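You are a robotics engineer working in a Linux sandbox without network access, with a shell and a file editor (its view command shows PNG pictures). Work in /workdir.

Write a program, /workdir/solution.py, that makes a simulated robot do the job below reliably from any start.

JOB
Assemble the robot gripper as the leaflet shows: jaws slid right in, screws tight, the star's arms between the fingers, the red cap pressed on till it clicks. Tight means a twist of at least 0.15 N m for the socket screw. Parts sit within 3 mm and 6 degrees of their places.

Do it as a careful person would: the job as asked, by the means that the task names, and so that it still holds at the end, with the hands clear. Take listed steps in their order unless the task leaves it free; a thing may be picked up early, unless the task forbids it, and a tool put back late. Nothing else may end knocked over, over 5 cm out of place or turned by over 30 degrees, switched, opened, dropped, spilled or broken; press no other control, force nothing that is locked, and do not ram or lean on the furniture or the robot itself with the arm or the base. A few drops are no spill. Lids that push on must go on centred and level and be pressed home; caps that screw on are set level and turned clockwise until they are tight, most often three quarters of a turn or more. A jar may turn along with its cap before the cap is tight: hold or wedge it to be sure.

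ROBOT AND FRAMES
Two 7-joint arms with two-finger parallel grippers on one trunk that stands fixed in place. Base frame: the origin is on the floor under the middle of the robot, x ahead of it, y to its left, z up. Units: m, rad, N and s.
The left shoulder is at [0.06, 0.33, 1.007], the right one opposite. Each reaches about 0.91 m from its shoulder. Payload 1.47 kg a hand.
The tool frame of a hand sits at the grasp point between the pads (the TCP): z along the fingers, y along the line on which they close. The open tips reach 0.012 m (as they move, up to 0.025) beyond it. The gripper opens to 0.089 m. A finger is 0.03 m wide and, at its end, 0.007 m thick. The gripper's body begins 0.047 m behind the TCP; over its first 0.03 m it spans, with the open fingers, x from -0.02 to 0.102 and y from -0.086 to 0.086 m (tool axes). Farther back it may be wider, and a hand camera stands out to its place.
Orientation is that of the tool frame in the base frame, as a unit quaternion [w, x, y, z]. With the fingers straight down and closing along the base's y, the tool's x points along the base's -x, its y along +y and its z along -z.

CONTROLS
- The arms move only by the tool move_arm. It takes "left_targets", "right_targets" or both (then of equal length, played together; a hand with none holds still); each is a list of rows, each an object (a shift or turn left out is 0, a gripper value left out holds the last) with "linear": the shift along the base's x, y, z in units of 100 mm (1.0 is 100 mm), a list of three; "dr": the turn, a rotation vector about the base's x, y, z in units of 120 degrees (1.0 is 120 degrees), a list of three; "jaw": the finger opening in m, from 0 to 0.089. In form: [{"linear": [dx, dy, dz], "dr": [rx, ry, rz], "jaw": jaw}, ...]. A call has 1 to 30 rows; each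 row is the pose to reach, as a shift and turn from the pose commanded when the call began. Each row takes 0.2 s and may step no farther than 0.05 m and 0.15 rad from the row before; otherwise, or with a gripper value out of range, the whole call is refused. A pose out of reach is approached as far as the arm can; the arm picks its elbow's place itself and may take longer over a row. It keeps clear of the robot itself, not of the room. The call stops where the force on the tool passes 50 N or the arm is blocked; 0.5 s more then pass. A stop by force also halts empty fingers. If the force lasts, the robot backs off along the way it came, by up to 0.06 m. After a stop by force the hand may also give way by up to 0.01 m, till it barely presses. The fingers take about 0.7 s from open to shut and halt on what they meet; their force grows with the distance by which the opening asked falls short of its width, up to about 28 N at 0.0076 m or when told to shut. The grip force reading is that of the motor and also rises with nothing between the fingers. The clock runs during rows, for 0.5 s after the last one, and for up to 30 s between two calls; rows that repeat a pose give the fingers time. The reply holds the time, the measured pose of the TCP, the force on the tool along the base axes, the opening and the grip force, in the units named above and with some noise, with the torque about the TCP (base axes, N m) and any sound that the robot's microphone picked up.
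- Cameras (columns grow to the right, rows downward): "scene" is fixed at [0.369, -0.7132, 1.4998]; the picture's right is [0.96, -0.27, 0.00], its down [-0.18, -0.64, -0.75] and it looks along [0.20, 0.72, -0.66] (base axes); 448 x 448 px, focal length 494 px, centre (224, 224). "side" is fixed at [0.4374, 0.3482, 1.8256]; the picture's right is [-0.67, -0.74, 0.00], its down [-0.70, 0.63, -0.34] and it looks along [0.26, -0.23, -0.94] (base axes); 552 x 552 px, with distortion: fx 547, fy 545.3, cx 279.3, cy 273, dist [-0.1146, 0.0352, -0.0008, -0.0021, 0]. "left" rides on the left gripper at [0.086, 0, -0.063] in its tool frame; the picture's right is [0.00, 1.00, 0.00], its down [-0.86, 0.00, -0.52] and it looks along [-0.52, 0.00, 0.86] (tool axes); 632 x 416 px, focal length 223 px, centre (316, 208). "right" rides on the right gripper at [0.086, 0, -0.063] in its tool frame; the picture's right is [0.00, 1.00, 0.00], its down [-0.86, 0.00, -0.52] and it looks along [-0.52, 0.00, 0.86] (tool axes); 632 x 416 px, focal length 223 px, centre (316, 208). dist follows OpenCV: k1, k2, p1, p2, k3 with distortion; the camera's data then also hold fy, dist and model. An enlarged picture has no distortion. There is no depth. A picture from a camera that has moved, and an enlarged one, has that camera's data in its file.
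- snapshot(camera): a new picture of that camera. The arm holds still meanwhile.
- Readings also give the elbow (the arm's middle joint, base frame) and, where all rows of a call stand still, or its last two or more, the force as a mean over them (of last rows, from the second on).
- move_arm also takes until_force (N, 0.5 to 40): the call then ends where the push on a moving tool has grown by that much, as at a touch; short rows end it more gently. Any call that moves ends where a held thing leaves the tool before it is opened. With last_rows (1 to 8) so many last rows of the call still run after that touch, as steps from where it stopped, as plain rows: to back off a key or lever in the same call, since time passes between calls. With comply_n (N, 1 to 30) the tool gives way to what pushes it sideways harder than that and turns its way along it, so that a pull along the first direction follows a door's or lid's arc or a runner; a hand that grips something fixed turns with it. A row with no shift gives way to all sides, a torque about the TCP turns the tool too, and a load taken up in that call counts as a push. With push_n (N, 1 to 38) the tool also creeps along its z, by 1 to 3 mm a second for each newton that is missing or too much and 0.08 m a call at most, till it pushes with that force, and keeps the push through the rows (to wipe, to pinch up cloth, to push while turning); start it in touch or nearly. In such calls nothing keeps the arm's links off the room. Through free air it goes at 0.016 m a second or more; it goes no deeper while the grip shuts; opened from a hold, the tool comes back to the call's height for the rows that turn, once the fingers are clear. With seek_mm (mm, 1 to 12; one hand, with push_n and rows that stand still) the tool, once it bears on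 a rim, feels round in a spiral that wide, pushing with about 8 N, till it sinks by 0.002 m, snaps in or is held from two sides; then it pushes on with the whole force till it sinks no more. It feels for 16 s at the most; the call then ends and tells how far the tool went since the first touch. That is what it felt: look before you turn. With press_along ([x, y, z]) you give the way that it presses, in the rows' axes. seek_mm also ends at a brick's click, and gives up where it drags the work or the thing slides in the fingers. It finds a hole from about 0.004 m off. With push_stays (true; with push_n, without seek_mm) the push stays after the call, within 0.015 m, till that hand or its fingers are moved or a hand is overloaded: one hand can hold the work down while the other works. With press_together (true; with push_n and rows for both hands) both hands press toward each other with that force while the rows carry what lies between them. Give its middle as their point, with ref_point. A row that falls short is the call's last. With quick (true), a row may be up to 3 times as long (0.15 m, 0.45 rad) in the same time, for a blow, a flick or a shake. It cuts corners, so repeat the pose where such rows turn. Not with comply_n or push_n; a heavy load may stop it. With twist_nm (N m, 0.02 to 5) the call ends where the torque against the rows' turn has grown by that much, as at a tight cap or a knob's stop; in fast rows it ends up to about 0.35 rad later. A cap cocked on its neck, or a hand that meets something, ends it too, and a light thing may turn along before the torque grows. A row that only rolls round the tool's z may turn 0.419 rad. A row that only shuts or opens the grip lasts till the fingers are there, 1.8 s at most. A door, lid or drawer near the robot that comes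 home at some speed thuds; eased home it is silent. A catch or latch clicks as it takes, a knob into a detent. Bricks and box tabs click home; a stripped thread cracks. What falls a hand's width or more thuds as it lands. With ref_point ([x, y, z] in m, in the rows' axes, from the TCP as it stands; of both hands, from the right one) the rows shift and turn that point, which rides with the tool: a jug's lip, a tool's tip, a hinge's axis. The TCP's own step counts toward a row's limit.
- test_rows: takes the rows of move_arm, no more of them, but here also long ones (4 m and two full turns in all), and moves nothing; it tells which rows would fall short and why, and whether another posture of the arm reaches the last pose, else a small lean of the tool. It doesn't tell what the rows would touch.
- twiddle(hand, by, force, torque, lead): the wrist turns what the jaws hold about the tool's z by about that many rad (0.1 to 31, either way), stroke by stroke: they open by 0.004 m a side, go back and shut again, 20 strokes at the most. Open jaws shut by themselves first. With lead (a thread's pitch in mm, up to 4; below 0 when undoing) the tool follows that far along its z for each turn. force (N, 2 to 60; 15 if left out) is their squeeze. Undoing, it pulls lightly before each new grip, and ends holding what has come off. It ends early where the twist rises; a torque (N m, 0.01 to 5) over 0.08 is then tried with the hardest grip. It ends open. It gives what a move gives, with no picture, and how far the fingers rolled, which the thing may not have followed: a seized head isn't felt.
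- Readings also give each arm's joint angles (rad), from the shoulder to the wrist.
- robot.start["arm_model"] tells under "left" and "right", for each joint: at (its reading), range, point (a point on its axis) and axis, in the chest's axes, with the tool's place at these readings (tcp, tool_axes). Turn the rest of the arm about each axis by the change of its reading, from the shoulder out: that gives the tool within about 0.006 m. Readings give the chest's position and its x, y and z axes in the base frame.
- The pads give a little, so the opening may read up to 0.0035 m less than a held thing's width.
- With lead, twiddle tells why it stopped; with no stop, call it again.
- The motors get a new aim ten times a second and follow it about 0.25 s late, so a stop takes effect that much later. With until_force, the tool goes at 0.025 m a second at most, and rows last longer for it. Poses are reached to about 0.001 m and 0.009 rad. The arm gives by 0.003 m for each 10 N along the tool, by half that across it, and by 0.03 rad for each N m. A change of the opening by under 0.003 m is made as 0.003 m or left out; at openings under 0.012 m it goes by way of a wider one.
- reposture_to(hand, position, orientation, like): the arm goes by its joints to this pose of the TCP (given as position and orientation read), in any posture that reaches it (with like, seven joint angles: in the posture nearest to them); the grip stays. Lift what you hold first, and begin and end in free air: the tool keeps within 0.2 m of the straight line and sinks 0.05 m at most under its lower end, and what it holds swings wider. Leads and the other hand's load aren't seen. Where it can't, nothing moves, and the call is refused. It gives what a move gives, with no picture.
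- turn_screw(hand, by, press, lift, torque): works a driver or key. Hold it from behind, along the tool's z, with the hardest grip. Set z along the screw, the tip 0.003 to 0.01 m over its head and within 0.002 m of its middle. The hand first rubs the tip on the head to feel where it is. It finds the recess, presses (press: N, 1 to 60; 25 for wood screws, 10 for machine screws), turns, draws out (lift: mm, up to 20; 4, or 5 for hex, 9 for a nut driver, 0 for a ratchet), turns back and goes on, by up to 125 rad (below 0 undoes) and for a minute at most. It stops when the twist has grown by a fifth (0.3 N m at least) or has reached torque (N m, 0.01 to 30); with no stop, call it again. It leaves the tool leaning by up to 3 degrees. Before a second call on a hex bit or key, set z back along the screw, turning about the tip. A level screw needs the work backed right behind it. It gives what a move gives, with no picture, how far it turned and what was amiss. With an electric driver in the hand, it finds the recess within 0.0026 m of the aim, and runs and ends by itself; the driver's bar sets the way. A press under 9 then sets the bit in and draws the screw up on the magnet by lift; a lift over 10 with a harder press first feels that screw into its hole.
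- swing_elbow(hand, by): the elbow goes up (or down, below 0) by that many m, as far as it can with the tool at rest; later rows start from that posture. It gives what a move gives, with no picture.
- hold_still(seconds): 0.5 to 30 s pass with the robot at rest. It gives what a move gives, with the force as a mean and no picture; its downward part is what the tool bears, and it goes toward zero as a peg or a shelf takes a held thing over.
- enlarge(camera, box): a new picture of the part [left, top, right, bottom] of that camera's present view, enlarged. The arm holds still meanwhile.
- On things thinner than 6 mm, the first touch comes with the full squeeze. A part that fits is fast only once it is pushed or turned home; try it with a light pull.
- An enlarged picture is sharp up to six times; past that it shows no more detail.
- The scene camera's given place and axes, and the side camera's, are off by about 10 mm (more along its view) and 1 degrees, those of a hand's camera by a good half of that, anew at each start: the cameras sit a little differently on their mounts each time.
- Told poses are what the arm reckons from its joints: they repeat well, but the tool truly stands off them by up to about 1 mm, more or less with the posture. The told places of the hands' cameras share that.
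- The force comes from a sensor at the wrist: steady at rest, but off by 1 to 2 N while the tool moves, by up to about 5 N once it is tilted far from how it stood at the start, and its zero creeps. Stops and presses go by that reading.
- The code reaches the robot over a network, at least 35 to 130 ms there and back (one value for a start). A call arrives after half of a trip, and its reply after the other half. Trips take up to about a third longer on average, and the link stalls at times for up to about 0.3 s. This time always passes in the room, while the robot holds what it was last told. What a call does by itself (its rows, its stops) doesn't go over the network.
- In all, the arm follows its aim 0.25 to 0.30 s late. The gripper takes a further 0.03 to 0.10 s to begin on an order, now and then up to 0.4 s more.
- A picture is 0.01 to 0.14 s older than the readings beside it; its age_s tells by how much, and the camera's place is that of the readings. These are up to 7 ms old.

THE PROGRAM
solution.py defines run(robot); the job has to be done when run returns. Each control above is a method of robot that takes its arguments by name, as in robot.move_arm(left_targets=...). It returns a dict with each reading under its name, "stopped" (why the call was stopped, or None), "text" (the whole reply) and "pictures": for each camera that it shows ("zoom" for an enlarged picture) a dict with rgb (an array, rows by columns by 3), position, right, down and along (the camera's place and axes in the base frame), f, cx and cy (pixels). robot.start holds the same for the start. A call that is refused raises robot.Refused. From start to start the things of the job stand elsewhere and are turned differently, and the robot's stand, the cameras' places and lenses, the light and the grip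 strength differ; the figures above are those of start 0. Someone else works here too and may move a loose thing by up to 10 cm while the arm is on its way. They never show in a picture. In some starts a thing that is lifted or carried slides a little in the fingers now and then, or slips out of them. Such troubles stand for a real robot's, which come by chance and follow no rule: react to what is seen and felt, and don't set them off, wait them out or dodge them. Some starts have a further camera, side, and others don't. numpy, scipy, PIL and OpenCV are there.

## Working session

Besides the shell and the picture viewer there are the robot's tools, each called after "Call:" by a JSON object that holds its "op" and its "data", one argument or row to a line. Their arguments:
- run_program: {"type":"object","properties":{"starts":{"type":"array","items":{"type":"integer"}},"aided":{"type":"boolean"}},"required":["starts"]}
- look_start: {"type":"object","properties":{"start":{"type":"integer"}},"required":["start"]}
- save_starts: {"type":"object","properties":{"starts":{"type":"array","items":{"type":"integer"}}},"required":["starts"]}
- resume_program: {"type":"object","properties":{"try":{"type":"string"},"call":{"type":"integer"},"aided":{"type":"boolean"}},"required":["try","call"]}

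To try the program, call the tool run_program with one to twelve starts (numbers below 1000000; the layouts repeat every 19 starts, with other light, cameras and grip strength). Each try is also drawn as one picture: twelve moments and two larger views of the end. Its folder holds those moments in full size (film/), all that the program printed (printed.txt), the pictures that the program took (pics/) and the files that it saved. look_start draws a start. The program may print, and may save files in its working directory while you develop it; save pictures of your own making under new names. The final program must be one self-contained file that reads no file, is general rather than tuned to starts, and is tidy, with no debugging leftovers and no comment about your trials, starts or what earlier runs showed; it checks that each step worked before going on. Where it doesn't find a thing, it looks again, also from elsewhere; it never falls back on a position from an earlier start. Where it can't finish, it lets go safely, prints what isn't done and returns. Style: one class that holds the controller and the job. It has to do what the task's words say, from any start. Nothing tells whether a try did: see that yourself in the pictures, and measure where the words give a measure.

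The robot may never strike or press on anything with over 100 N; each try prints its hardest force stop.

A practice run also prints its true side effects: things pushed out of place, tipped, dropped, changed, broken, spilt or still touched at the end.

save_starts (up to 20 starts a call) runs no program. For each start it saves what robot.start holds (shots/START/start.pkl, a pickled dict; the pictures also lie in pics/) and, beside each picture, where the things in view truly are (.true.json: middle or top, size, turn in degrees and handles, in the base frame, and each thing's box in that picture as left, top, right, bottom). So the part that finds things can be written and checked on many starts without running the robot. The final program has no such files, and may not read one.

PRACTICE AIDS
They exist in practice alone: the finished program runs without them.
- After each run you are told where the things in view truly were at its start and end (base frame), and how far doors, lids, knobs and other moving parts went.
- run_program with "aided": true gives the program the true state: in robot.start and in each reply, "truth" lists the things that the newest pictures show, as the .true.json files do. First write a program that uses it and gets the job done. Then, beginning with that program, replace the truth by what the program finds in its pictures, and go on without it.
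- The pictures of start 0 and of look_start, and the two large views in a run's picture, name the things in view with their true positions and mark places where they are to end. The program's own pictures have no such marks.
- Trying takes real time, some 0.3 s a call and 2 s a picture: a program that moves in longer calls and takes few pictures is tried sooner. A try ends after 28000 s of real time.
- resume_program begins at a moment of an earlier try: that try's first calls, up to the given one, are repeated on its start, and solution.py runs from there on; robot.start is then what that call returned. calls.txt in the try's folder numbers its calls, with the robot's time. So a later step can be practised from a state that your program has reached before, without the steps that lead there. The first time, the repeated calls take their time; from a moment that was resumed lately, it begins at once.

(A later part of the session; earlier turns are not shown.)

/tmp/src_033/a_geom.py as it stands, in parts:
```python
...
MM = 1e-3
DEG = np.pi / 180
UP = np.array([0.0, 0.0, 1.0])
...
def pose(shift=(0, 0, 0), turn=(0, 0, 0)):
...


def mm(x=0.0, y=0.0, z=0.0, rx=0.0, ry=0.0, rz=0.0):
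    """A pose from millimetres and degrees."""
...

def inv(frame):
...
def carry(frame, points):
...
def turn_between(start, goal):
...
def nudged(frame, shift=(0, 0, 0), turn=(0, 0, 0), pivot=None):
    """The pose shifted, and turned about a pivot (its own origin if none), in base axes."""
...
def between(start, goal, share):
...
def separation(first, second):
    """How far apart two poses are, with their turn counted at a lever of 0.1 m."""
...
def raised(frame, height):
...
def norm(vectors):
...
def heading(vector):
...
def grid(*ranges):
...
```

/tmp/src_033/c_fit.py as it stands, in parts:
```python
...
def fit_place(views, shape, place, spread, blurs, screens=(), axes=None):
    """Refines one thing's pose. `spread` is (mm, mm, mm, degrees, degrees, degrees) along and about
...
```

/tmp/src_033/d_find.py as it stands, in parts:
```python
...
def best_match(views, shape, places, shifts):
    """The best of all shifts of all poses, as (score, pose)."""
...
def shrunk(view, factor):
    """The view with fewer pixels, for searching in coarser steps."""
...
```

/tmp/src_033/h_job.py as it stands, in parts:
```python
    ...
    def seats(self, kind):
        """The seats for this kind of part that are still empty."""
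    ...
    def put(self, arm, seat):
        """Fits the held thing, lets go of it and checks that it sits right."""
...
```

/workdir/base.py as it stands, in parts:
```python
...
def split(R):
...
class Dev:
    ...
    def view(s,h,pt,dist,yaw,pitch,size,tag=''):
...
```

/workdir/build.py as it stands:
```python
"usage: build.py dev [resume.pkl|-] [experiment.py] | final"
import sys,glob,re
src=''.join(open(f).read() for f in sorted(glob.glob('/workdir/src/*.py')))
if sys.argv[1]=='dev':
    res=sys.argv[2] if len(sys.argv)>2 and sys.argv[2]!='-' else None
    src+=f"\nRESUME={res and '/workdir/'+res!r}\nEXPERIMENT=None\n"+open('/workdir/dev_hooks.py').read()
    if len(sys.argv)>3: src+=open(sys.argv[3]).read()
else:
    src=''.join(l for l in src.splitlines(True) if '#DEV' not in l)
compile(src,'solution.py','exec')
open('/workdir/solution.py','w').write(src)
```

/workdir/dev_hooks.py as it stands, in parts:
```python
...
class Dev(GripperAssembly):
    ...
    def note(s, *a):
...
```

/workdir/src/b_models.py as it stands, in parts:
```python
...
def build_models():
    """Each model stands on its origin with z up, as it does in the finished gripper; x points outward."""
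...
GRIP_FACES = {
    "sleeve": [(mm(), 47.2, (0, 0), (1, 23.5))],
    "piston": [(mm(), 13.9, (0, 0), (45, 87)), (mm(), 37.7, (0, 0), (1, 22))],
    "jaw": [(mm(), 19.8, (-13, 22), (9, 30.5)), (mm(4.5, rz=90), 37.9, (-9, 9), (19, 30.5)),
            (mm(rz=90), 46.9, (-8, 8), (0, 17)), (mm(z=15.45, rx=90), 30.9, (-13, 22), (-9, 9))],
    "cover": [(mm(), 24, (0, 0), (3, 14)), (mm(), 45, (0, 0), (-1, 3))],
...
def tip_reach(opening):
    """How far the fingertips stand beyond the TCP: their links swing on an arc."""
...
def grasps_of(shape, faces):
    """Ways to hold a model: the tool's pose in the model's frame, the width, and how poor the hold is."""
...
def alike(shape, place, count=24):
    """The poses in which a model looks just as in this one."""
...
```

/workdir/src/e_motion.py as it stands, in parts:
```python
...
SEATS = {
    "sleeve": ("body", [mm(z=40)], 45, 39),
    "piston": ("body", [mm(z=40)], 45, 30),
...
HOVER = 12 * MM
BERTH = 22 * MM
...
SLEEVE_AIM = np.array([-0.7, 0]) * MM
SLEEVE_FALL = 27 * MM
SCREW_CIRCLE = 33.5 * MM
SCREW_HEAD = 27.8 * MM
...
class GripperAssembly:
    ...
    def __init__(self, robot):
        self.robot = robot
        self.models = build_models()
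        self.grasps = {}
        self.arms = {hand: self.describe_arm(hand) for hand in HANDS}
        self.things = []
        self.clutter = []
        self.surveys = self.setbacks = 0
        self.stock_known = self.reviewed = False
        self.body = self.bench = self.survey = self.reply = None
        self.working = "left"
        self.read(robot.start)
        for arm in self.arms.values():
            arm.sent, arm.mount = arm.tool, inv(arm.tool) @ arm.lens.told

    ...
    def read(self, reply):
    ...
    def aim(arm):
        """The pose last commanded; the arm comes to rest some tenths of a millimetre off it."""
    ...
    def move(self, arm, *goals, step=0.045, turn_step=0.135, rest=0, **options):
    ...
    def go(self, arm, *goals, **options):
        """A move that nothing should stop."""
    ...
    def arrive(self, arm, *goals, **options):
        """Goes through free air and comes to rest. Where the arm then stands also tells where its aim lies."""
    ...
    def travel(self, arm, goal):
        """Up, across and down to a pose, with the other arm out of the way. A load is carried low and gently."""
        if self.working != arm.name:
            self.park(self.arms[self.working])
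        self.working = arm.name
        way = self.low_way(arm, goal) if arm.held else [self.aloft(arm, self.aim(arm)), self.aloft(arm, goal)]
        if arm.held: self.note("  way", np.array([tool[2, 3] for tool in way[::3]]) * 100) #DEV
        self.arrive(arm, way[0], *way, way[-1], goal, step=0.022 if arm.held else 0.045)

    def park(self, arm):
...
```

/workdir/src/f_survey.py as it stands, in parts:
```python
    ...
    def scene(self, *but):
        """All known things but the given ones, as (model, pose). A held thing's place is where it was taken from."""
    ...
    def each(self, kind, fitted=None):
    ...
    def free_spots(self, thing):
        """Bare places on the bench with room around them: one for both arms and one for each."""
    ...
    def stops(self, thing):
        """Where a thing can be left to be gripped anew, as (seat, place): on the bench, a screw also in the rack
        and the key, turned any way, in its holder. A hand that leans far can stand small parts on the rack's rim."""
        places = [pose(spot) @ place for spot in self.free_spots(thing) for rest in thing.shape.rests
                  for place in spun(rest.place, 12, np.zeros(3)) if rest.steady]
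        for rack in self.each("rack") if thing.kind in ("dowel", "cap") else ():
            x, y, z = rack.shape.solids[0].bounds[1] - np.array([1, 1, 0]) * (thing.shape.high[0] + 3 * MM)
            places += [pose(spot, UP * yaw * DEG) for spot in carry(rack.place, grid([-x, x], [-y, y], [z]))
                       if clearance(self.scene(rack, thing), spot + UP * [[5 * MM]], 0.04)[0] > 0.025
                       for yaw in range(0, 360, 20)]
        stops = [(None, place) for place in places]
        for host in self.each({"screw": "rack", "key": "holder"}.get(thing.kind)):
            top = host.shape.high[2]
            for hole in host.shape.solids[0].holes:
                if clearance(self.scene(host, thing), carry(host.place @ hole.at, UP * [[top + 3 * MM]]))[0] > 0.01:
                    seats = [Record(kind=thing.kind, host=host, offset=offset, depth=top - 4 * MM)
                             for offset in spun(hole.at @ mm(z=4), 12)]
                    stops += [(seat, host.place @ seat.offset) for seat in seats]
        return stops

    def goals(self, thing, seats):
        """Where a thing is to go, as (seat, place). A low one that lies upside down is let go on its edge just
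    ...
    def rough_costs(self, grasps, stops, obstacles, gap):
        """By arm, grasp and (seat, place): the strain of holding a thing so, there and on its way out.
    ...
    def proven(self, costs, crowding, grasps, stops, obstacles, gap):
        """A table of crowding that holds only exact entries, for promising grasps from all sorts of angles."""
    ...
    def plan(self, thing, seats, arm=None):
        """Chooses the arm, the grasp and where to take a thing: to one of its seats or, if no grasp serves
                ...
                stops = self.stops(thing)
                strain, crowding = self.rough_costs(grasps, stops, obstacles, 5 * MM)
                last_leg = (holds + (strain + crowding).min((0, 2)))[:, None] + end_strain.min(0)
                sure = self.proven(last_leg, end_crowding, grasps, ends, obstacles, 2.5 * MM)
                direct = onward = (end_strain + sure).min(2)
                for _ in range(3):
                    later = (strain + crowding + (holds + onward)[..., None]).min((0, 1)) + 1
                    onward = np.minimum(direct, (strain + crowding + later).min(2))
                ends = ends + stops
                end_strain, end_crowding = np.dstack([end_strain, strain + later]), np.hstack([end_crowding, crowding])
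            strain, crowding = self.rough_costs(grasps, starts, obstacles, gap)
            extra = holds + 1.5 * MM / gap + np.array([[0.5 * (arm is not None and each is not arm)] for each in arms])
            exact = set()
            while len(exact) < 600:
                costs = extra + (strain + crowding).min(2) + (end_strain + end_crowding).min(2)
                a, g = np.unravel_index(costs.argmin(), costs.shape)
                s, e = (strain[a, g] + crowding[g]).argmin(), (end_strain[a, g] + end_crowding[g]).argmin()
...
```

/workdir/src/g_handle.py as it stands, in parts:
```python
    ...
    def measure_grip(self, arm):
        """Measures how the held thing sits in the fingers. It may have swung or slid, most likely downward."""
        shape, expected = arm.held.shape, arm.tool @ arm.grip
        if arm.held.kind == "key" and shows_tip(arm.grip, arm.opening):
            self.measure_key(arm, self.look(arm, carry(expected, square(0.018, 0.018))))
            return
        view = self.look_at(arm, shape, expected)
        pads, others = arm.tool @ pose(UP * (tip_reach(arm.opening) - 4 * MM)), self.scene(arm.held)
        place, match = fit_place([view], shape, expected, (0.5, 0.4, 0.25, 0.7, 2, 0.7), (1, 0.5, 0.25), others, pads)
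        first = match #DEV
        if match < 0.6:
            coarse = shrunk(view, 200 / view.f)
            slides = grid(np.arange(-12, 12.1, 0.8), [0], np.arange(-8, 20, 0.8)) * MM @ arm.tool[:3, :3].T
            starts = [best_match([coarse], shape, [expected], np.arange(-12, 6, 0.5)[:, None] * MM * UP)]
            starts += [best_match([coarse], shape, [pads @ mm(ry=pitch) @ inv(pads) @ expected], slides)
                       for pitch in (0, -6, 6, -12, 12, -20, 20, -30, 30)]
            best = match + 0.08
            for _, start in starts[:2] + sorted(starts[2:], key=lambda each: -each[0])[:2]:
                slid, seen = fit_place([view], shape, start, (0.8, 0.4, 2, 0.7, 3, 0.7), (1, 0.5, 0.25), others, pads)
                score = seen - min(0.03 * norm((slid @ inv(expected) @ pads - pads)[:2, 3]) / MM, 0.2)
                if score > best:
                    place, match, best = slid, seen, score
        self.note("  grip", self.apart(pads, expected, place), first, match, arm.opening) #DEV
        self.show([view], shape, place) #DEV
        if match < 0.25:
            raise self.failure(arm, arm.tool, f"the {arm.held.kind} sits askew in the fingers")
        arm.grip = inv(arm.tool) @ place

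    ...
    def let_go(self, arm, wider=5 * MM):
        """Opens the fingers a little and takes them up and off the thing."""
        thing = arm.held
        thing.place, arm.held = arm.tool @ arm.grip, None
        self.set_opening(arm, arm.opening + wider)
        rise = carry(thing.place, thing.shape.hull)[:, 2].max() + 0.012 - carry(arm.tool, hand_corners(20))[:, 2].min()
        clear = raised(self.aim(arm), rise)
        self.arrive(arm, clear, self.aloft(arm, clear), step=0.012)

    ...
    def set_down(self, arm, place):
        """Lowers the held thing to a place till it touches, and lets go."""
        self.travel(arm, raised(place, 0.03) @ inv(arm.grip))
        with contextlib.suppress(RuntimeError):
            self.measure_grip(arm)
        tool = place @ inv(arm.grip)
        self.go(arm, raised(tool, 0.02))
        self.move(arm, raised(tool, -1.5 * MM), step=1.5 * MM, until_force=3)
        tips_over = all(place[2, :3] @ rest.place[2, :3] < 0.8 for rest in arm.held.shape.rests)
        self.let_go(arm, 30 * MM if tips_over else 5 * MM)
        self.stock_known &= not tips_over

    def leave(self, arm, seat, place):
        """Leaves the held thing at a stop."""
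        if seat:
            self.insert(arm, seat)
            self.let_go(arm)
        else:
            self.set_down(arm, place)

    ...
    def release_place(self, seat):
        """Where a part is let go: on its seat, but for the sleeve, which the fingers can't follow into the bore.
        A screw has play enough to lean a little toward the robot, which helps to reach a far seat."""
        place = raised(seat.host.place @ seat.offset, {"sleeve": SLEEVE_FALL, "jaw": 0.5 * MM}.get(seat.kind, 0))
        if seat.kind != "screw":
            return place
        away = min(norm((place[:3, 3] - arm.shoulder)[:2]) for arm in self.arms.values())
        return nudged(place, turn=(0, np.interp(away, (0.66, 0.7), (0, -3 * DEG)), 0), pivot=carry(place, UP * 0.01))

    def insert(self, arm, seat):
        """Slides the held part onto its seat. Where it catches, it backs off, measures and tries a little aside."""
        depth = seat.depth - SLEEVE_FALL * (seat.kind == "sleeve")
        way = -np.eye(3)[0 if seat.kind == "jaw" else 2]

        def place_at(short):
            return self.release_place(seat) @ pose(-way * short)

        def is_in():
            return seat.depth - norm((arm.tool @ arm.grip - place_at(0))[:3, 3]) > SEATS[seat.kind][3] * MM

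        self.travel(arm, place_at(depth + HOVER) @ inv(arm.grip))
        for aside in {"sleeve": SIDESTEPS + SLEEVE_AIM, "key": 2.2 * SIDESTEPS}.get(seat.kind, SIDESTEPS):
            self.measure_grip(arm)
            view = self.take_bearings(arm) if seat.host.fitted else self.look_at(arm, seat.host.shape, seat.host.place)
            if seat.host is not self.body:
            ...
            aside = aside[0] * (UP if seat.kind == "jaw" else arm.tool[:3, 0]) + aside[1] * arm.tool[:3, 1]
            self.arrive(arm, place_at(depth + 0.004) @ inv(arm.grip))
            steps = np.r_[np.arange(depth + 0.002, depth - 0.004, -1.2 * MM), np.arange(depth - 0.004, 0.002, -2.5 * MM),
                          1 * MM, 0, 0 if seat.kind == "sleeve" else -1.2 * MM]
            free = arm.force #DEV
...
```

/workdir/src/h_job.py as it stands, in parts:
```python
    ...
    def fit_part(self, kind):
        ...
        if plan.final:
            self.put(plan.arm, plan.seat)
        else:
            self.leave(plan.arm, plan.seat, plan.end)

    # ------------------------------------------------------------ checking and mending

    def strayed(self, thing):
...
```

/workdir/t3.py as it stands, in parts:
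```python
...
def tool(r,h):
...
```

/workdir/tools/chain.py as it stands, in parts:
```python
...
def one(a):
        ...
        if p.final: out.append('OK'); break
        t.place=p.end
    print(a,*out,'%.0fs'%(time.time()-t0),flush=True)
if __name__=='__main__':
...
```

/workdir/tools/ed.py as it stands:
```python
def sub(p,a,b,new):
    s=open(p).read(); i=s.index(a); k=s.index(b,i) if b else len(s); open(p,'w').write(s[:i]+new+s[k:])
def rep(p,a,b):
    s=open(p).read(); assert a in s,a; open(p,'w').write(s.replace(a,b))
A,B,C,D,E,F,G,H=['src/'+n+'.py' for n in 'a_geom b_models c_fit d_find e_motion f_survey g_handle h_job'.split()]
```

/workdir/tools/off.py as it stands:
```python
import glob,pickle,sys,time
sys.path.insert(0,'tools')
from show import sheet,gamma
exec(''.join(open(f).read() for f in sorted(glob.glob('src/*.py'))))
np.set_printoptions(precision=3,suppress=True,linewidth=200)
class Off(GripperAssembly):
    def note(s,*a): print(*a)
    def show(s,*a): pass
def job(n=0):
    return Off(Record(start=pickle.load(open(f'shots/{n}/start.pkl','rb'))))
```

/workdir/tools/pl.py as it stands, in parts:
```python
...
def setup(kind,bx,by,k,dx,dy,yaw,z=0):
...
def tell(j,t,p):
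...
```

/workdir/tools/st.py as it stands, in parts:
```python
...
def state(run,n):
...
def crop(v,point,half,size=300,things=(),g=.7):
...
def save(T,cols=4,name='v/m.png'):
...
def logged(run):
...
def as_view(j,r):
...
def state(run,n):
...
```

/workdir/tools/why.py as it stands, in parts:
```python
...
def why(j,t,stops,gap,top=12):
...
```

View /workdir/v/m.png

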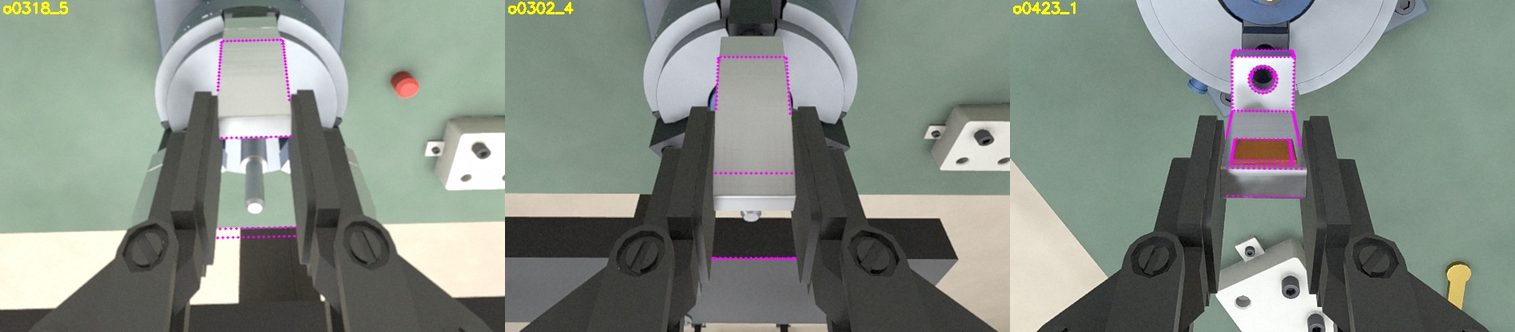

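```bash
cd /workdir && python3 - <<'E'
exec(open('tools/ed.py').read())
sub(G,'''        if match < 0.6:
            coarse''','''        self.note("  grip"''',
'''        if match < 0.6:
            coarse, best = shrunk(view, 200 / view.f), match + 0.08
            swung = [pads @ mm(ry=pitch) @ inv(pads) @ expected for pitch in (0, -3, 3, -7, 7, -12, 12, -20, 20, -30, 30)]
            slides = grid(np.arange(-12, 12.1, 0.8), [0], np.arange(-8, 20, 0.8)) * MM @ arm.tool[:3, :3].T
            starts = sorted((best_match([coarse], shape, [each], slides) for each in swung), key=lambda each: each[0])
            starts += [best_match([coarse], shape, swung[:3], heights[:, None] * MM * UP)
                       for heights in np.arange(-32, 8, 0.5).reshape(4, -1)]
            for _, start in starts[-7:]:
                slid, seen = fit_place([view], shape, start, (0.8, 0.4, 2, 0.7, 3, 0.7), (1, 0.5, 0.25), others, pads)
                aside = norm((slid @ inv(expected) @ pads - pads)[:2, 3])
                score = seen - min(0.03 * aside / MM + 0.008 * norm(turn_between(slid, expected)) / DEG, 0.25)
                if score > best:
                    place, match, best = slid, seen, score
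''')
rep(G,'''        self.go(arm, raised(tool, 0.02))
        self.move(arm, raised(tool, -1.5 * MM), step=1.5 * MM, until_force=3)
        tips_over = all(place[2, :3] @ rest.place[2, :3] < 0.8 for rest in arm.held.shape.rests)
''','''        self.move(arm, raised(tool, 0.02), raised(tool, -2 * MM), step=2 * MM, until_force=3)
        tips_over = all(place[2, :3] @ rest.place[2, :3] < 0.8 for rest in arm.held.shape.rests)
''')
rep(G,'''            self.arrive(arm, place_at(depth + 0.004) @ inv(arm.grip))
''','''            self.arrive(arm, place_at(depth + 0.004) @ inv(arm.grip), until_force=10)
''')
rep(E,'''        self.arrive(arm, way[0], *way, way[-1], goal, step=0.022 if arm.held else 0.045)
''','''        if not arm.held:
            self.arrive(arm, way[0], *way, way[-1], goal)
            return
        self.go(arm, way[0], *way, way[-1], between(goal, way[-1], BERTH / max(separation(goal, way[-1]), BERTH)),
                step=0.022)
        if self.move(arm, goal, step=0.005, until_force=6):
            goal = raised(self.aim(arm), HOVER)
        self.arrive(arm, goal)
''')
E
grep -n -A4 "^def between\|^def separation" src/a_geom.py; python3 /tmp/t3.py 2>&1 | grep -v ^state | sed 's/  */ /g' | cut -c1-100
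```

```text
65:def between(start, goal, share):
66-    return nudged(start, share * (goal - start)[:3, 3], share * turn_between(start, goal))
67-
68-
69:def separation(first, second):
70-    """How far apart two poses are, with their turn counted at a lever of 0.1 m."""
71-    return norm((first - second)[:3, 3]) + 0.1 * norm(turn_between(first, second))
72-
73-
033_start4 ['screw'] 786s #309 grip [-11.6 0.1 11.4 -0.0 -0.3 -0.0] 0.39 0.52 0.0115
 grip [ 0.4 -0.2 -0.1 -0.1 1.1 -0.1] 0.3883387870507824 0.3883387870507824 0.0115
033_start7 ['screw'] 898s #345 grip [-3.1 -0.2 2.6 -0.0 -0.7 0.2] 0.58 0.68 0.0133
 grip [-0.5 -0. -0.3 -0. -2. 0. ] 0.5737891541169216 0.5737891541169216 0.0133
033_start0 ['finger'] 771s #318 grip [9.2 -0.1 -0.3 0.2 19.6 -0.1] 0.19 0.55 0.0241
 grip [ 3.3 0.3 -2.2 -0.2 4.5 0. ] 0.18921452454740892 0.3885332541276824 0.0241
033_start13 ['finger'] 776s #302 grip [4.0 0.2 -2.2 -0.1 22.2 0.1] 0.34 0.63 0.0241
 grip [ 2.2 0.1 7.5 -0.1 2.9 0. ] 0.3447770714806534 0.6045938473534878 0.0241
033_start18 ['finger'] 1308s #423 grip [-8.1 0.0 12.3 -0.3 -3.0 -0.0] 0.28 0.65 0.0239
 grip [-5.7 -0. 7.8 0.1 -4.6 0.1] 0.2787517073117912 0.7282211941581528 0.0239
029_start13 ['screw'] 892s #348 grip [-4.0 -0.2 4.8 0.1 -0.1 0.1] 0.55 0.69 0.0116
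 grip [-0.2 -0.3 -0.1 0.1 -2. 0.1] 0.5532097882276058 0.5532097882276058 0.0116
029_start8 ['finger'] 684s #275 grip [1.7 -0.1 5.7 0.0 3.2 -0.0] 0.39 0.68 0.0240
 grip [ 1.9 -0.1 5.5 0. 3.1 -0. ] 0.39487053563578284 0.676804973027376 0.024
030_start5 ['screw'] 1465s #542 grip [6.6 -0.0 4.4 0.1 39.5 -0.0] 0.58 0.84 0.0130
 grip [0.2 0.3 0. 0. 0.1 0.2] 0.5765404632752925 0.5765404632752925 0.013
030_start5 ['piston'] 728s #270 grip [-10.5 -0.7 15.6 0.2 -18.4 -0.2] 0.17 0.62 0.0137
 grip [ -9. -0.7 15.2 0.3 -15.4 -0.2] 0.19406027350859534 0.5445935332412725 0.0137
030_start7 ['screw'] 922s #343 grip [-3.5 -0.9 1.7 0.0 -1.2 0.5] 0.57 0.66 0.0118
 grip [-1.6 -0.8 -0.5 0.4 -2.6 0.3] 0.5750838495935302 0.5750838495935302 0.0118
```

```bash
cd /workdir && sed -i 's|norm(turn_between(slid, expected)) / DEG, 0.25)|norm(turn_between(slid, expected)) / DEG, 0.17)|' src/g_handle.py && cat > /tmp/t5.py <<'E'
exec(open('tools/st.py').read())
run,n='033_start0',318
j=state(run,n); r=[r for r in logged(run) if r['n']==n][0]; v=as_view(j,r)
d=np.array([9.2,-0.1,-0.3,0.2,19.6,-0.1]); R=r['tool'][:3,:3]; exp=nudged(r['place'],-R@d[:3]*MM,-R@d[3:]*DEG)
for t,(k,p,f) in zip(j.things,r['things']): t.place=p
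t=j.each('finger',fitted=False)[0]; pads=r['tool']@pose(UP*(tip_reach(r['opening'])-4*MM)); T=[]
for z in (0,8,12,16,20,24):
    p,m=fit_place([v],t.shape,raised(exp,-z*MM),(0.8, 0.4, 2, 0.7, 3, 0.7), (1, 0.5, 0.25),j.scene(t),pads); print(z,round(m,2),((p@inv(exp)@pads-pads)[:3,3]/MM).round(1),(turn_between(exp,p)@R/DEG).round(1))
    if z in(0,12,16,24): T.append(crop(v,carry(exp,UP*0.03),0.045,380,[(t.shape,p)]))
save(T)
E
python3 /tmp/t5.py
```

```text
state 305
0 0.3 [-0.1 -0.3  1.2] [-0.2  2.6 -0. ]
8 0.28 [-0.1 -0.4 -6.8] [-0.4  0.7  0. ]
12 0.25 [ -0.5  -0.6 -13.2] [-0.7 -4.1  0. ]
16 0.28 [  1.2   0.2 -14.2] [ 0.4  4.1 -0. ]
20 0.3 [  0.4  -0.4 -19.9] [-0.3  0.9 -0. ]
24 0.17 [ -0.3  -0.4 -24. ] [-0.4 -1.1 -0. ]
```

View /workdir/v/m.png

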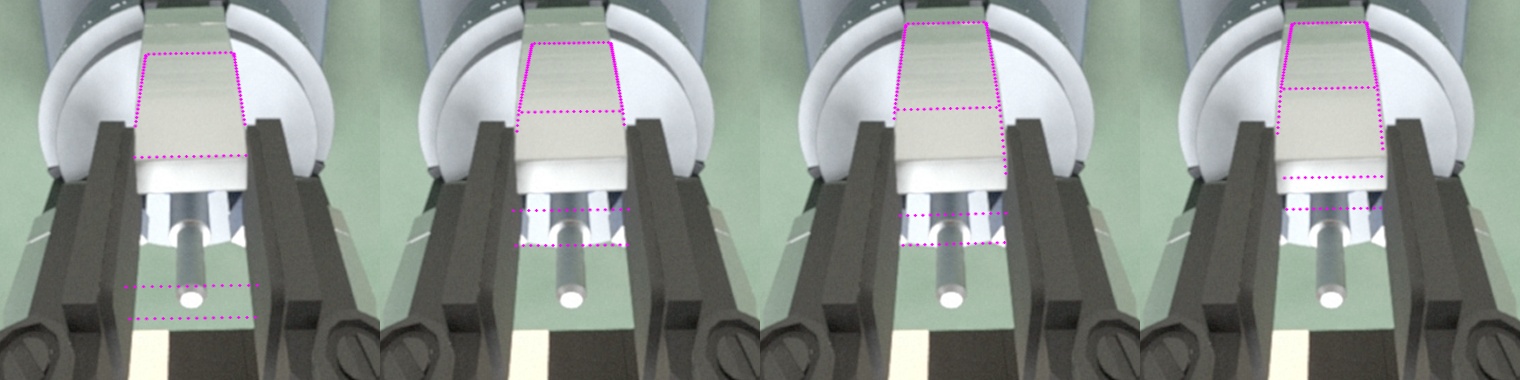

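```bash
cd /workdir && python3 - <<'E'
exec(open('tools/ed.py').read())
rep(G,'swung[:3], heights','swung[:7], heights')
rep(G,'shrunk(view, 200 / view.f), match + 0.08','shrunk(view, 200 / view.f), max(match + 0.08, 0.4)')
E
python3 /tmp/t3.py 2>&1 | grep -v ^state | grep "^ " | sed 's/  */ /g' | cut -c1-100; cat runs/0[23]*/out.txt | grep " grip \[" | awk '{print $(NF-1)}' | sort -n | head -30 | tr '\n' ' '; cat runs/0[23]*/out.txt | grep -c " grip \["; python3 tools/chain.py "[(k,x,y,r,0,40) for k,r in (('cap',1),('cap',2),('screw',1),('sleeve',1),('piston',1)) for x,y in ((.46,0),(.71,.05))]" 2>&1 | grep -v ^state | cut -c1-200
```

```text
 grip [ 3. -0.3 1.8 0. 8.8 -0.1] 0.3883387870507824 0.6802300263843843 0.0115
 grip [-0.5 -0. -0.3 -0. -2. 0. ] 0.5737891541169216 0.5737891541169216 0.0133
 grip [ 6.9 -0.2 -1.1 0.3 9.4 -0. ] 0.18921452454740892 0.5190284176051967 0.0241
 grip [ 2.2 0.1 7.5 -0.1 2.9 0. ] 0.3447770714806534 0.6045938473534878 0.0241
 grip [-5.7 -0. 7.8 0.1 -4.6 0.1] 0.2787517073117912 0.7282211941581528 0.0239
 grip [-0.2 -0.3 -0.1 0.1 -2. 0.1] 0.5532097882276058 0.5532097882276058 0.0116
 grip [ 1.9 -0.1 5.5 0. 3.1 -0. ] 0.39487053563578284 0.676804973027376 0.024
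 grip [ 7.6 -0. 3.3 0.1 39.5 -0. ] 0.5765404632752925 0.8380161784997671 0.013
 grip [ -9.4 -0.7 15. 0.2 -16.5 -0.2] 0.19406027350859534 0.5810755570461307 0.0137
 grip [-1.6 -0.8 -0.5 0.4 -2.6 0.3] 0.5750838495935302 0.5750838495935302 0.0118
0.0000 0.0000 0.0000 0.0000 0.0000 0.14 0.21 0.33 0.34 0.34 0.34 0.36 0.39 0.40 0.43 0.44 0.45 0.45 0.45 0.46 0.46 0.46 0.47 0.47 0.48 0.48 0.48 0.49 0.49 0.49 994
('cap', 0.71, 0.05, 1, 0, 40) r4.4(45>45 z142) OK 3s
('cap', 0.46, 0, 1, 0, 40) r3.6(45>45 z142) OK 5s
('cap', 0.46, 0, 2, 0, 40) r2.4(45>24 z20) r2.8(48>30 z142) OK 6s
('cap', 0.71, 0.05, 2, 0, 40) r2.3(32>39 z20) r3.0(42>45 z142) OK 4s
('screw', 0.46, 0, 1, 0, 40) r5.4(61>22 z96) OK 5s
('screw', 0.71, 0.05, 1, 0, 40) NONE 10s
('sleeve', 0.46, 0, 1, 0, 40) r7.1(45>45 z0) r3.6(0>0 z67) OK 16s
('sleeve', 0.71, 0.05, 1, 0, 40) r7.6(45>45 z0) l4.1(7>7 z67) OK 11s
('piston', 0.71, 0.05, 1, 0, 40) r4.0(39>60 z40) OK 4s
('piston', 0.46, 0, 1, 0, 40) r3.7(54>45 z40) OK 5s
```

```bash
cd /workdir && python3 - <<'E'
exec(open('tools/ed.py').read())
rep(G,'np.arange(-32, 8, 0.5).reshape(4, -1)','np.arange(-30, 30, 0.5).reshape(6, -1)')
rep(G,'starts[-7:]','starts[-9:]')
rep(E,'''            goal = raised(self.aim(arm), HOVER)
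''','''            slide = (arm.tool - goal)[2, 3] + HOVER
            self.note("  early touch", slide) #DEV
            arm.grip, goal = inv(arm.tool) @ raised(arm.tool @ arm.grip, -slide), raised(goal, slide)
''')
rep(E,'''"""Up, across and down to a pose, with the other arm out of the way. A load is carried low and gently."""''',
'''"""Up, across and down to a pose, with the other arm out of the way. A load is carried low and gently;
        if it touches down early, it has slid in the fingers and the hand stays that much higher."""''')
E
cat > /tmp/t6.py <<'E'
exec(open('tools/why.py').read().split("\nif __name")[0])
G={}
for n in (296,366,384):
    j=state('033_start4',n); j.grasps=G
    for t in j.each('screw',fitted=False):
        try: tell(j,t,j.plan(t,j.seats('screw')))
        except RuntimeError as e: print(e)
t=j.each('screw',fitted=False)[0]
for s in j.seats('screw'):
  print('seat',(s.host.place@s.offset)[:3,3])
  for spot in j.free_spots(t):
    t.place=pose(spot,UP*0.7)@t.shape.rests[1].place
    try: tell(j,t,j.plan(t,[s]))
    except RuntimeError as e: print(e)
E
python3 /tmp/t6.py | grep -v "plan pass" | cut -c1-170
```

```text
state 294
 -> right cost 4.3 hold 1.61 depth 8.0 width 13 gap 5.0 lean 7(cam 0.1) 9(cam 0.1) strain 0.17 0.15 crowd 0.29 1.47 to finger [-0.  0.  1.]
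 -> left cost 3.4 hold 1.57 depth 6.5 width 13 gap 5.0 lean 7(cam 0.1) 10(cam 0.2) strain 0.15 0.08 crowd 0.59 0.50 to finger [-0.1 -0.   1. ]
 -> right cost 4.3 hold 1.61 depth 8.0 width 13 gap 5.0 lean 7(cam 0.1) 9(cam 0.1) strain 0.16 0.15 crowd 0.29 1.47 to finger [-0.  0.  1.]
state 366
 -> right cost 4.1 hold 1.61 depth 8.0 width 13 gap 5.0 lean 7(cam 0.1) 9(cam 0.1) strain 0.16 0.15 crowd 0.30 1.32 to finger [-0.  0.  1.]
 -> right cost 4.1 hold 1.61 depth 8.0 width 13 gap 5.0 lean 7(cam 0.1) 9(cam 0.1) strain 0.17 0.15 crowd 0.31 1.32 to finger [-0.  0.  1.]
state 384
 -> right cost 5.5 hold 2.60 depth 5.0 width 13 gap 5.0 lean 15(cam 0.3) 18(cam 0.3) strain 0.18 0.24 crowd 0.49 1.29 to finger [-0.1  0.   1. ]
seat [0.693 0.08  0.835]
there is no way to take hold of the screw
there is no way to take hold of the screw
there is no way to take hold of the screw
seat [0.744 0.049 0.835]
there is no way to take hold of the screw
there is no way to take hold of the screw
there is no way to take hold of the screw
```

```bash
cd /workdir && cat > /tmp/t2.py <<'E'
exec(open('tools/why.py').read().split("\nif __name")[0])
j=state('033_start4',384); thing=t=j.each('screw',fitted=False)[0]; self=j
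t.place=pose(j.free_spots(t)[2],UP*0.7)@t.shape.rests[1].place
shape, obstacles = thing.shape, self.scene(thing); print([(r.place[2,:3].round(2),r.steady) for r in shape.rests])
grasps=j.grasps['screw']=grasps_of(shape, GRIP_FACES['screw']); holds=np.array([g.cost for g in grasps])
ends=j.goals(t,j.seats('screw')); end_strain,end_crowding=j.rough_costs(grasps,ends,obstacles,2.5*MM)
stops=j.stops(t); print(np.round(j.free_spots(t),3),len(stops))
strain,crowding=j.rough_costs(grasps,stops,obstacles,5*MM)
last_leg = (holds + (strain + crowding).min((0, 2)))[:, None] + end_strain.min(0)
sure = self.proven(last_leg, end_crowding, grasps, ends, obstacles, 2.5 * MM)
direct = onward = (end_strain + sure).min(2)
print('direct',direct.min(),np.isfinite(sure).sum())
for _ in range(3):
    later = (strain + crowding + (holds + onward)[..., None]).min((0, 1)) + 1
    onward = np.minimum(direct, (strain + crowding + later).min(2))
    print(later.reshape(-1,12).min(1).round(1))
why(j,t,[(None,p) for p in alike(t.shape,t.place)],4*MM,24)
why(j,t,[s for s in stops if s[0]],5*MM,0)
pitch=np.array([round(np.arccos(-g.tool[2,2])/DEG) for g in grasps])
for P in (22,30,45,60,120,135,150):
    print(P,(strain+crowding+holds[:,None])[:,pitch==P].min((0,1)).reshape(-1,12).min(1).round(1))
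E
python3 /tmp/t2.py 2>&1 | cut -c1-130
```

```text
state 384
[(array([0., 0., 1.]), np.False_), (array([ 0.99, -0.  ,  0.13]), np.True_), (array([ 0.,  0., -1.]), np.True_)]
[[ 0.556  0.003  0.739]
 [ 0.601  0.327  0.739]
 [ 0.583 -0.375  0.739]] 144
direct 0.4330413 56
[inf inf inf inf inf inf 4.1 5.2 5.9 3.5 4.  5.2]
[inf inf inf inf inf inf 4.1 5.2 5.9 3.5 4.  5.2]
[inf inf inf inf inf inf 4.1 5.2 5.9 3.5 4.  5.2]
1680 grasps; reach 162 rough 135
(28, 90, 7, -0.0, True) 1.5 [inf 0.1] 0.5 [ 0.595 -0.35   0.74 ] [ 0.586 -0.373  0.767]
(13, 90, 7, -0.1, True) 1.6 [inf 0.1] 0.5 [ 0.591 -0.392  0.74 ] [ 0.573 -0.384  0.767]
(13, 105, 22, -0.4, True) 1.7 [inf 0.2] 0.3 [ 0.588 -0.394  0.741] [ 0.575 -0.382  0.769]
(13, 90, 7, 0.1, True) 1.8 [inf 0.3] 0.5 [ 0.569 -0.365  0.74 ] [ 0.573 -0.384  0.767]
(8, 75, 8, 0.1, True) 1.8 [inf 0.7] 0.3 [ 0.593 -0.387  0.741] [ 0.591 -0.369  0.767]
(13, 120, 37, -0.6, True) 1.9 [inf 0.5] 0.2 [ 0.588 -0.394  0.741] [ 0.58  -0.378  0.769]
(13, 105, 22, 0.4, True) 1.9 [inf 0.4] 0.3 [ 0.566 -0.367  0.741] [ 0.575 -0.382  0.769]
(8, 75, 8, -0.1, True) 2.0 [inf 0.8] 0.3 [ 0.574 -0.364  0.741] [ 0.591 -0.369  0.767]
(13, 75, 8, 0.1, True) 2.0 [inf 0.7] 0.3 [ 0.581 -0.401  0.74 ] [ 0.576 -0.381  0.767]
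(13, 75, 8, -0.1, True) 2.1 [inf 0.9] 0.3 [ 0.558 -0.374  0.74 ] [ 0.576 -0.381  0.767]
(13, 120, 37, 0.6, True) 2.1 [inf 0.7] 0.2 [ 0.566 -0.367  0.741] [ 0.58  -0.378  0.769]
(13, 45, 38, -0.6, True) 2.7 [inf 1.1] 0.3 [ 0.564 -0.369  0.741] [ 0.572 -0.385  0.769]
(13, 45, 38, 0.6, True) 2.8 [inf 1.3] 0.3 [ 0.586 -0.396  0.741] [ 0.572 -0.385  0.769]
(28, 90, 31, -0.5, True) 3.3 [inf 0.3] 0.5 [ 0.601 -0.357  0.74 ] [ 0.584 -0.371  0.771]
(13, 30, 53, 0.8, True) 3.3 [inf 1.4] 0.5 [ 0.587 -0.395  0.74 ] [ 0.568 -0.388  0.766]
(13, 60, 23, -0.4, True) 3.4 [inf  2.] 0.2 [ 0.564 -0.369  0.742] [ 0.577 -0.381  0.77 ]
(13, 60, 23, 0.4, True) 3.4 [inf  2.] 0.2 [ 0.586 -0.396  0.742] [ 0.577 -0.381  0.77 ]
(28, 90, 31, 0.5, True) 3.5 [inf 0.5] 0.5 [ 0.601 -0.357  0.74 ] [ 0.584 -0.371  0.771]
(28, 90, 45, -0.7, True) 3.6 [inf 0.9] 0.3 [ 0.603 -0.36   0.741] [ 0.583 -0.37   0.77 ]
(8, 120, 37, -0.6, True) 3.6 [inf 0.5] 0.3 [ 0.599 -0.382  0.741] [ 0.592 -0.368  0.769]
(28, 90, 45, 0.7, True) 3.7 [inf  1.] 0.3 [ 0.603 -0.36   0.741] [ 0.583 -0.37   0.77 ]
(8, 120, 37, 0.6, True) 3.8 [inf 0.7] 0.3 [ 0.58  -0.359  0.741] [ 0.592 -0.368  0.769]
(28, 90, 17, -0.3, True) 3.9 [inf 0.1] 0.3 [ 0.6   -0.357  0.741] [ 0.58  -0.366  0.77 ]
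(13, 22, 61, 0.9, True) 4.0 [inf 2.1] 0.5 [ 0.587 -0.395  0.74 ] [ 0.566 -0.39   0.765]
1680 grasps; reach 523 rough 222
22 [3.9 inf 3.9 inf 3.9 inf 2.  2.  2.  2.  2.  2. ]
30 [3.2 inf 3.2 inf 3.2 inf 2.1 2.1 2.1 2.1 2.1 2.1]
45 [2.1 inf 2.1 inf 2.1 inf 2.6 2.6 2.6 2.6 2.6 2.6]
60 [1.6 inf 1.6 inf 1.6 inf 3.8 3.8 3.9 3.8 3.8 3.9]
120 [2.  2.4 1.9 2.4 1.9 2.4 inf inf inf inf inf inf]
135 [3.  1.2 3.  1.2 3.  1.2 inf inf inf inf inf inf]
150 [inf 0.7 inf 0.7 inf 0.7 inf inf inf inf inf inf]
```

```bash
cd /workdir && python3 - <<'E'
exec(open('tools/ed.py').read())
rep(F,'stops += [(seat, host.place @ seat.offset) for seat in seats]','stops += [(seat, self.release_place(seat)) for seat in seats]')
rep(E,'"sleeve": ("body", [mm(z=40)], 45, 39)','"sleeve": ("body", [mm(z=40)], 45, 12)')
rep(E,'SLEEVE_FALL = 27 * MM\n','''# How far over its seat a part is let go where the fingers can't follow it.
FALLS = {("sleeve", "body"): 27 * MM, ("screw", "rack"): 8 * MM}
''')
sub(G,'''        """Where a part is let go: on its seat''','''        away = min(''','''        """Where a part is let go. A screw has play enough to lean a little toward the robot,
        which helps to reach a far seat."""
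        height = FALLS.get((seat.kind, seat.host.kind), 0.5 * MM * (seat.kind == "jaw"))
        place = raised(seat.host.place @ seat.offset, height)
        if seat.host.kind != "finger":
            return place
''')
rep(G,'''        depth = seat.depth - SLEEVE_FALL * (seat.kind == "sleeve")
''','''        fall = FALLS.get((seat.kind, seat.host.kind), 0)
        depth = seat.depth - fall
''')
rep(G,'0 if seat.kind == "sleeve" else -1.2 * MM]','0 if fall else -1.2 * MM]')
rep(G,'return seat.depth - norm(','return depth - norm(')
rep(G,'''        if seat:
            self.insert(arm, seat)
            self.let_go(arm)
''','''        thing = arm.held
        if seat:
            self.insert(arm, seat)
            self.let_go(arm)
            thing.place = seat.host.place @ seat.offset
''')
sub(F,'''                last_leg = (holds''','''                ends = ends + stops''','''                taking = strain + crowding
                if thing.kind == "screw":
                    sunk = [(seat, seat.host.place @ seat.offset if seat else place) for seat, place in stops]
                    taking = sum(self.rough_costs(grasps, sunk, obstacles, 5 * MM))
                last_leg = (holds + taking.min((0, 2)))[:, None] + end_strain.min(0)
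                sure = self.proven(last_leg, end_crowding, grasps, ends, obstacles, 2.5 * MM)
                direct = onward = (end_strain + sure).min(2)
                for _ in range(3):
                    later = (taking + (holds + onward)[..., None]).min((0, 1)) + 1
                    onward = np.minimum(direct, (strain + crowding + later).min(2))
''')
E
grep -n SLEEVE_FALL src/*.py; python3 /tmp/t6.py | grep -v "plan pass" | cut -c1-170 | tail -8; python3 - <<'E'
exec(open('/workdir/tools/off.py').read())
M=build_models()
for k in 'jaw finger cover star piston sleeve'.split(): print(k,[(i,r.place[2,:3].round(1).tolist()) for i,r in enumerate(M[k].rests) if r.steady])
E
```

```text
seat [0.693 0.08  0.835]
 -> left cost 8.5 hold 1.52 depth 6.5 width 13 gap 4.0 lean 53(cam 0.8) 30(cam -0.5) strain 0.34 0.56 crowd 0.34 0.39 to rack [0. 0. 1.]
 -> left cost 8.4 hold 1.52 depth 6.5 width 13 gap 4.0 lean 53(cam 0.8) 30(cam -0.5) strain 0.32 0.56 crowd 0.34 0.39 to rack [0. 0. 1.]
 -> right cost 8.0 hold 1.52 depth 6.5 width 13 gap 4.0 lean 53(cam 0.8) 30(cam -0.5) strain 0.30 0.12 crowd 0.34 0.43 to rack [0. 0. 1.]
seat [0.744 0.049 0.835]
 -> left cost 8.7 hold 1.52 depth 6.5 width 13 gap 4.0 lean 53(cam 0.8) 30(cam -0.5) strain 0.34 0.56 crowd 0.34 0.39 to rack [0. 0. 1.]
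 -> left cost 8.7 hold 1.52 depth 6.5 width 13 gap 4.0 lean 53(cam 0.8) 30(cam -0.5) strain 0.32 0.56 crowd 0.34 0.39 to rack [0. 0. 1.]
 -> right cost 8.2 hold 1.52 depth 6.5 width 13 gap 4.0 lean 53(cam 0.8) 30(cam -0.5) strain 0.30 0.12 crowd 0.34 0.43 to rack [0. 0. 1.]
jaw [(0, [0.0, 0.0, 1.0]), (1, [0.0, 0.0, -1.0]), (3, [-1.0, -0.0, 0.0]), (4, [-0.0, -1.0, -0.2]), (5, [-0.0, 1.0, -0.2])]
finger [(0, [0.0, 0.0, 1.0]), (2, [-0.0, -1.0, 0.0]), (3, [-0.0, 1.0, 0.0]), (4, [-1.0, -0.0, 0.0]), (5, [0.9, 0.0, -0.4])]
cover [(0, [0.0, 0.0, 1.0]), (1, [0.0, 0.0, -1.0])]
star [(0, [0.0, 0.0, 1.0]), (1, [0.0, 0.0, -1.0])]
piston [(0, [0.0, 0.0, 1.0]), (1, [1.0, -0.0, -0.2])]
sleeve [(0, [0.0, 0.0, 1.0]), (1, [1.0, -0.0, 0.0])]
```

```bash
cd /workdir && python3 build.py dev && timeout 560 python3 tools/chain.py "[(k,x,y,r,s,40) for k,r in (('jaw',1),('jaw',3),('jaw',4),('finger',2),('finger',4),('finger',5),('cover',1),('star',1),('screw',2)) for x,y,s in ((.46,0,1),(.71,.05,0))]" 2>&1 | grep -v ^state | cut -c1-200
```

```text
('jaw', 0.71, 0.05, 1, 0, 40) r9.9(45>33 z0) r7.4(57>45 z0) l3.2(22>22 z66) OK 72s
('jaw', 0.46, 0, 1, 1, 40) r8.0(30>48 z0) r6.5(12>12 z0) r5.3(42>60 z66) OK 97s
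('jaw', 0.71, 0.05, 3, 0, 40) r6.3(45>45 z0) l3.3(22>22 z66) OK 30s
('jaw', 0.46, 0, 4, 1, 40) r6.4(3>3 z0) r5.0(57>45 z0) r0.9(7>7 z66) OK 65s
('jaw', 0.71, 0.05, 4, 0, 40) r8.3(42>60 z0) l3.5(22>22 z66) OK 25s
('finger', 0.46, 0, 2, 1, 40) r4.6(15>15 z0) r3.0(45>45 z97) OK 30s
('finger', 0.71, 0.05, 2, 0, 40) r4.5(45>45 z0) l0.9(7>7 z97) OK 19s
('jaw', 0.46, 0, 3, 1, 40) r5.3(15>15 z0) r5.3(15>15 z0) r5.3(15>15 z0) r5.3(15>15 z0) r5.3(15>15 z0) r5.3(15>15 z0) 231s
('finger', 0.71, 0.05, 4, 0, 40) r4.1(45>45 z0) l0.8(0>0 z97) OK 23s
('finger', 0.46, 0, 5, 1, 40) r5.9(54>60 z0) r0.8(7>7 z97) OK 22s
('finger', 0.71, 0.05, 5, 0, 40) r6.0(54>60 z0) l1.0(7>7 z97) OK 18s
('cover', 0.46, 0, 1, 1, 40) r7.7(60>54 z20) r3.7(21>45 z85) OK 8s
('cover', 0.71, 0.05, 1, 0, 40) r7.8(60>54 z20) r3.6(44>22 z85) OK 4s
('star', 0.46, 0, 1, 1, 40) r6.3(60>54 z20) l3.8(57>22 z128) OK 8s
('star', 0.71, 0.05, 1, 0, 40) r6.2(60>54 z20) r2.6(36>30 z128) OK 3s
('screw', 0.46, 0, 2, 1, 40) NONE 14s
('finger', 0.46, 0, 4, 1, 40) r4.8(0>0 z0) r4.8(15>15 z0) r4.8(15>15 z0) r4.8(15>15 z0) r4.8(15>15 z0) r4.8(15>15 z0) 142s
('screw', 0.71, 0.05, 2, 0, 40) NONE 9s
```

```bash
cd /workdir && python3 - <<'E'
exec(open('tools/ed.py').read())
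rep(F,'''                for _ in range(3):
                    later = (taking + (holds + onward)[..., None]).min((0, 1)) + 1
''','''                repeats = np.array([sum(place[2, :3] @ up > 0.9 for up in self.layovers) for _, place in stops])
                for _ in range(3):
                    later = (taking + (holds + onward)[..., None]).min((0, 1)) + 1 + 1.5 * repeats
''')
rep(E,'''        self.clutter = []
        self.surveys''','''        self.clutter = []
        self.layovers = []
        self.surveys''')
rep(H,'''            self.put(plan.arm, plan.seat)
        else:
            self.leave(plan.arm, plan.seat, plan.end)
''','''            self.put(plan.arm, plan.seat)
            self.layovers.clear()
        else:
            self.leave(plan.arm, plan.seat, plan.end)
            self.layovers.append(plan.end[2, :3])
''')
rep('tools/chain.py','        t.place=p.end\n','        t.place=p.seat.host.place@p.seat.offset if p.seat else p.end; j.layovers.append(p.end[2,:3])\n')
E
timeout 560 python3 tools/chain.py "[('jaw', 0.46, 0, 3, 1, 40),('screw', 0.71, 0.05, 1, 0, 40),('screw', 0.46, 0, 1, 1, 40),('screw', 0.56, -.1, 1, 2, 140),('finger', 0.46, 0, 4, 1, 40)]" 2>&1 | grep -v ^state | cut -c1-200
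```

```text
('screw', 0.71, 0.05, 1, 0, 40) r8.3(53>30 z13) l3.2(0>3 z96) OK 13s
('screw', 0.46, 0, 1, 1, 40) r6.0(61>22 z96) OK 10s
('screw', 0.56, -0.1, 1, 2, 140) r8.7(8>8 z0) r5.7(61>22 z96) OK 11s
('finger', 0.46, 0, 4, 1, 40) r4.8(0>0 z0) r6.3(15>15 z0) r7.8(15>15 z0) r9.3(15>15 z0) r10.8(15>15 z0) r12.3(15>15 z0) 119s
('jaw', 0.46, 0, 3, 1, 40) r5.3(15>15 z0) r6.8(15>15 z0) r8.3(15>15 z0) r9.8(15>15 z0) r11.0(30>61 z0) r7.9(3>3 z0) 196s
```

```bash
cd /workdir && cat > /tmp/t7.py <<'E'
exec(open('tools/why.py').read().split("\nif __name")[0])
j,t=setup('finger',.46,0,4,-0.03,-0.14,40); kind='finger'
for o in j.each(kind):
    if o is not t and o.seat: o.seat=None
seats=j.seats(kind); others=[o for o in j.each(kind) if o is not t]
for o,s in zip(others,[s for i,s in enumerate(seats) if i!=1]): o.seat,o.fitted,o.place=s,True,s.host.place@s.offset
t.place[:2,3]=0; print(np.round(j.free_spots(t),3)); t.place[:2,3]=j.free_spots(t)[2][:2]
for n in range(2):
    p=j.plan(t,j.seats(kind)); tell(j,t,p); print(p.end[:3,3],heading(p.end[:3,2])/DEG); t.place=p.end
why(j,t,[(None,t.place)],4*MM,22)
print([(o.kind,o.place[:2,3].round(2).tolist()) for o in j.things if not o.fitted])
E
python3 /tmp/t7.py | cut -c1-150
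```

```text
state 385
[[ 0.622 -0.003  0.74 ]
 [ 0.514  0.348  0.74 ]
 [ 0.613 -0.426  0.74 ]]
  plan pass 0.005 14254 1 inf
  plan pass 0.0025 14254 1 inf
  plan pass 0.004 14254 6 4.801576310259259
 -> right cost 4.8 hold 0.16 depth 5.0 width 24 gap 4.0 lean 0(cam 0.0) 0(cam 0.0) strain 0.09 0.15 crowd 0.09 0.09 to None [-1. -0.  0.]
[ 0.598 -0.453  0.76 ] 59.99999999999999
  plan pass 0.005 14254 6 inf
  plan pass 0.0025 14254 7 inf
  plan pass 0.004 14254 8 4.760837655925412
 -> right cost 4.8 hold 0.14 depth 10.0 width 24 gap 4.0 lean 15(cam -0.3) 15(cam -0.3) strain 0.04 0.04 crowd 0.09 0.09 to None [-1. -0.  0.]
[ 0.598 -0.453  0.76 ] 59.99999999999999
14254 grasps; reach 1146 rough 1109
(24, 75, 15, -0.3, True) 0.3 [inf 0.1] 0.1 [ 0.619 -0.382  0.785] [ 0.624 -0.407  0.774]
(24, 90, 0, 0.0, True) 0.3 [inf 0.2] 0.1 [ 0.606 -0.404  0.789] [ 0.613 -0.426  0.774]
(24, 75, 15, 0.3, True) 0.4 [inf 0.2] 0.1 [ 0.634 -0.424  0.793] [ 0.624 -0.407  0.774]
(24, 105, 15, -0.3, True) 0.5 [inf 0.3] 0.1 [ 0.607 -0.47   0.785] [ 0.602 -0.445  0.774]
(24, 105, 15, 0.3, True) 0.5 [inf 0.4] 0.1 [ 0.592 -0.428  0.793] [ 0.602 -0.445  0.774]
(24, 60, 30, -0.5, False) 0.6 [inf 0.3] inf [ 0.743 -0.271  0.904] [ 0.63  -0.397  0.772]
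[('rack', [0.35, -0.25]), ('holder', [0.57, -0.27]), ('key', [0.57, -0.27]), ('star', [0.47, -0.35]), ('finger', [0.6, -0.45]), ('cap', [0.55, -0.16])
```

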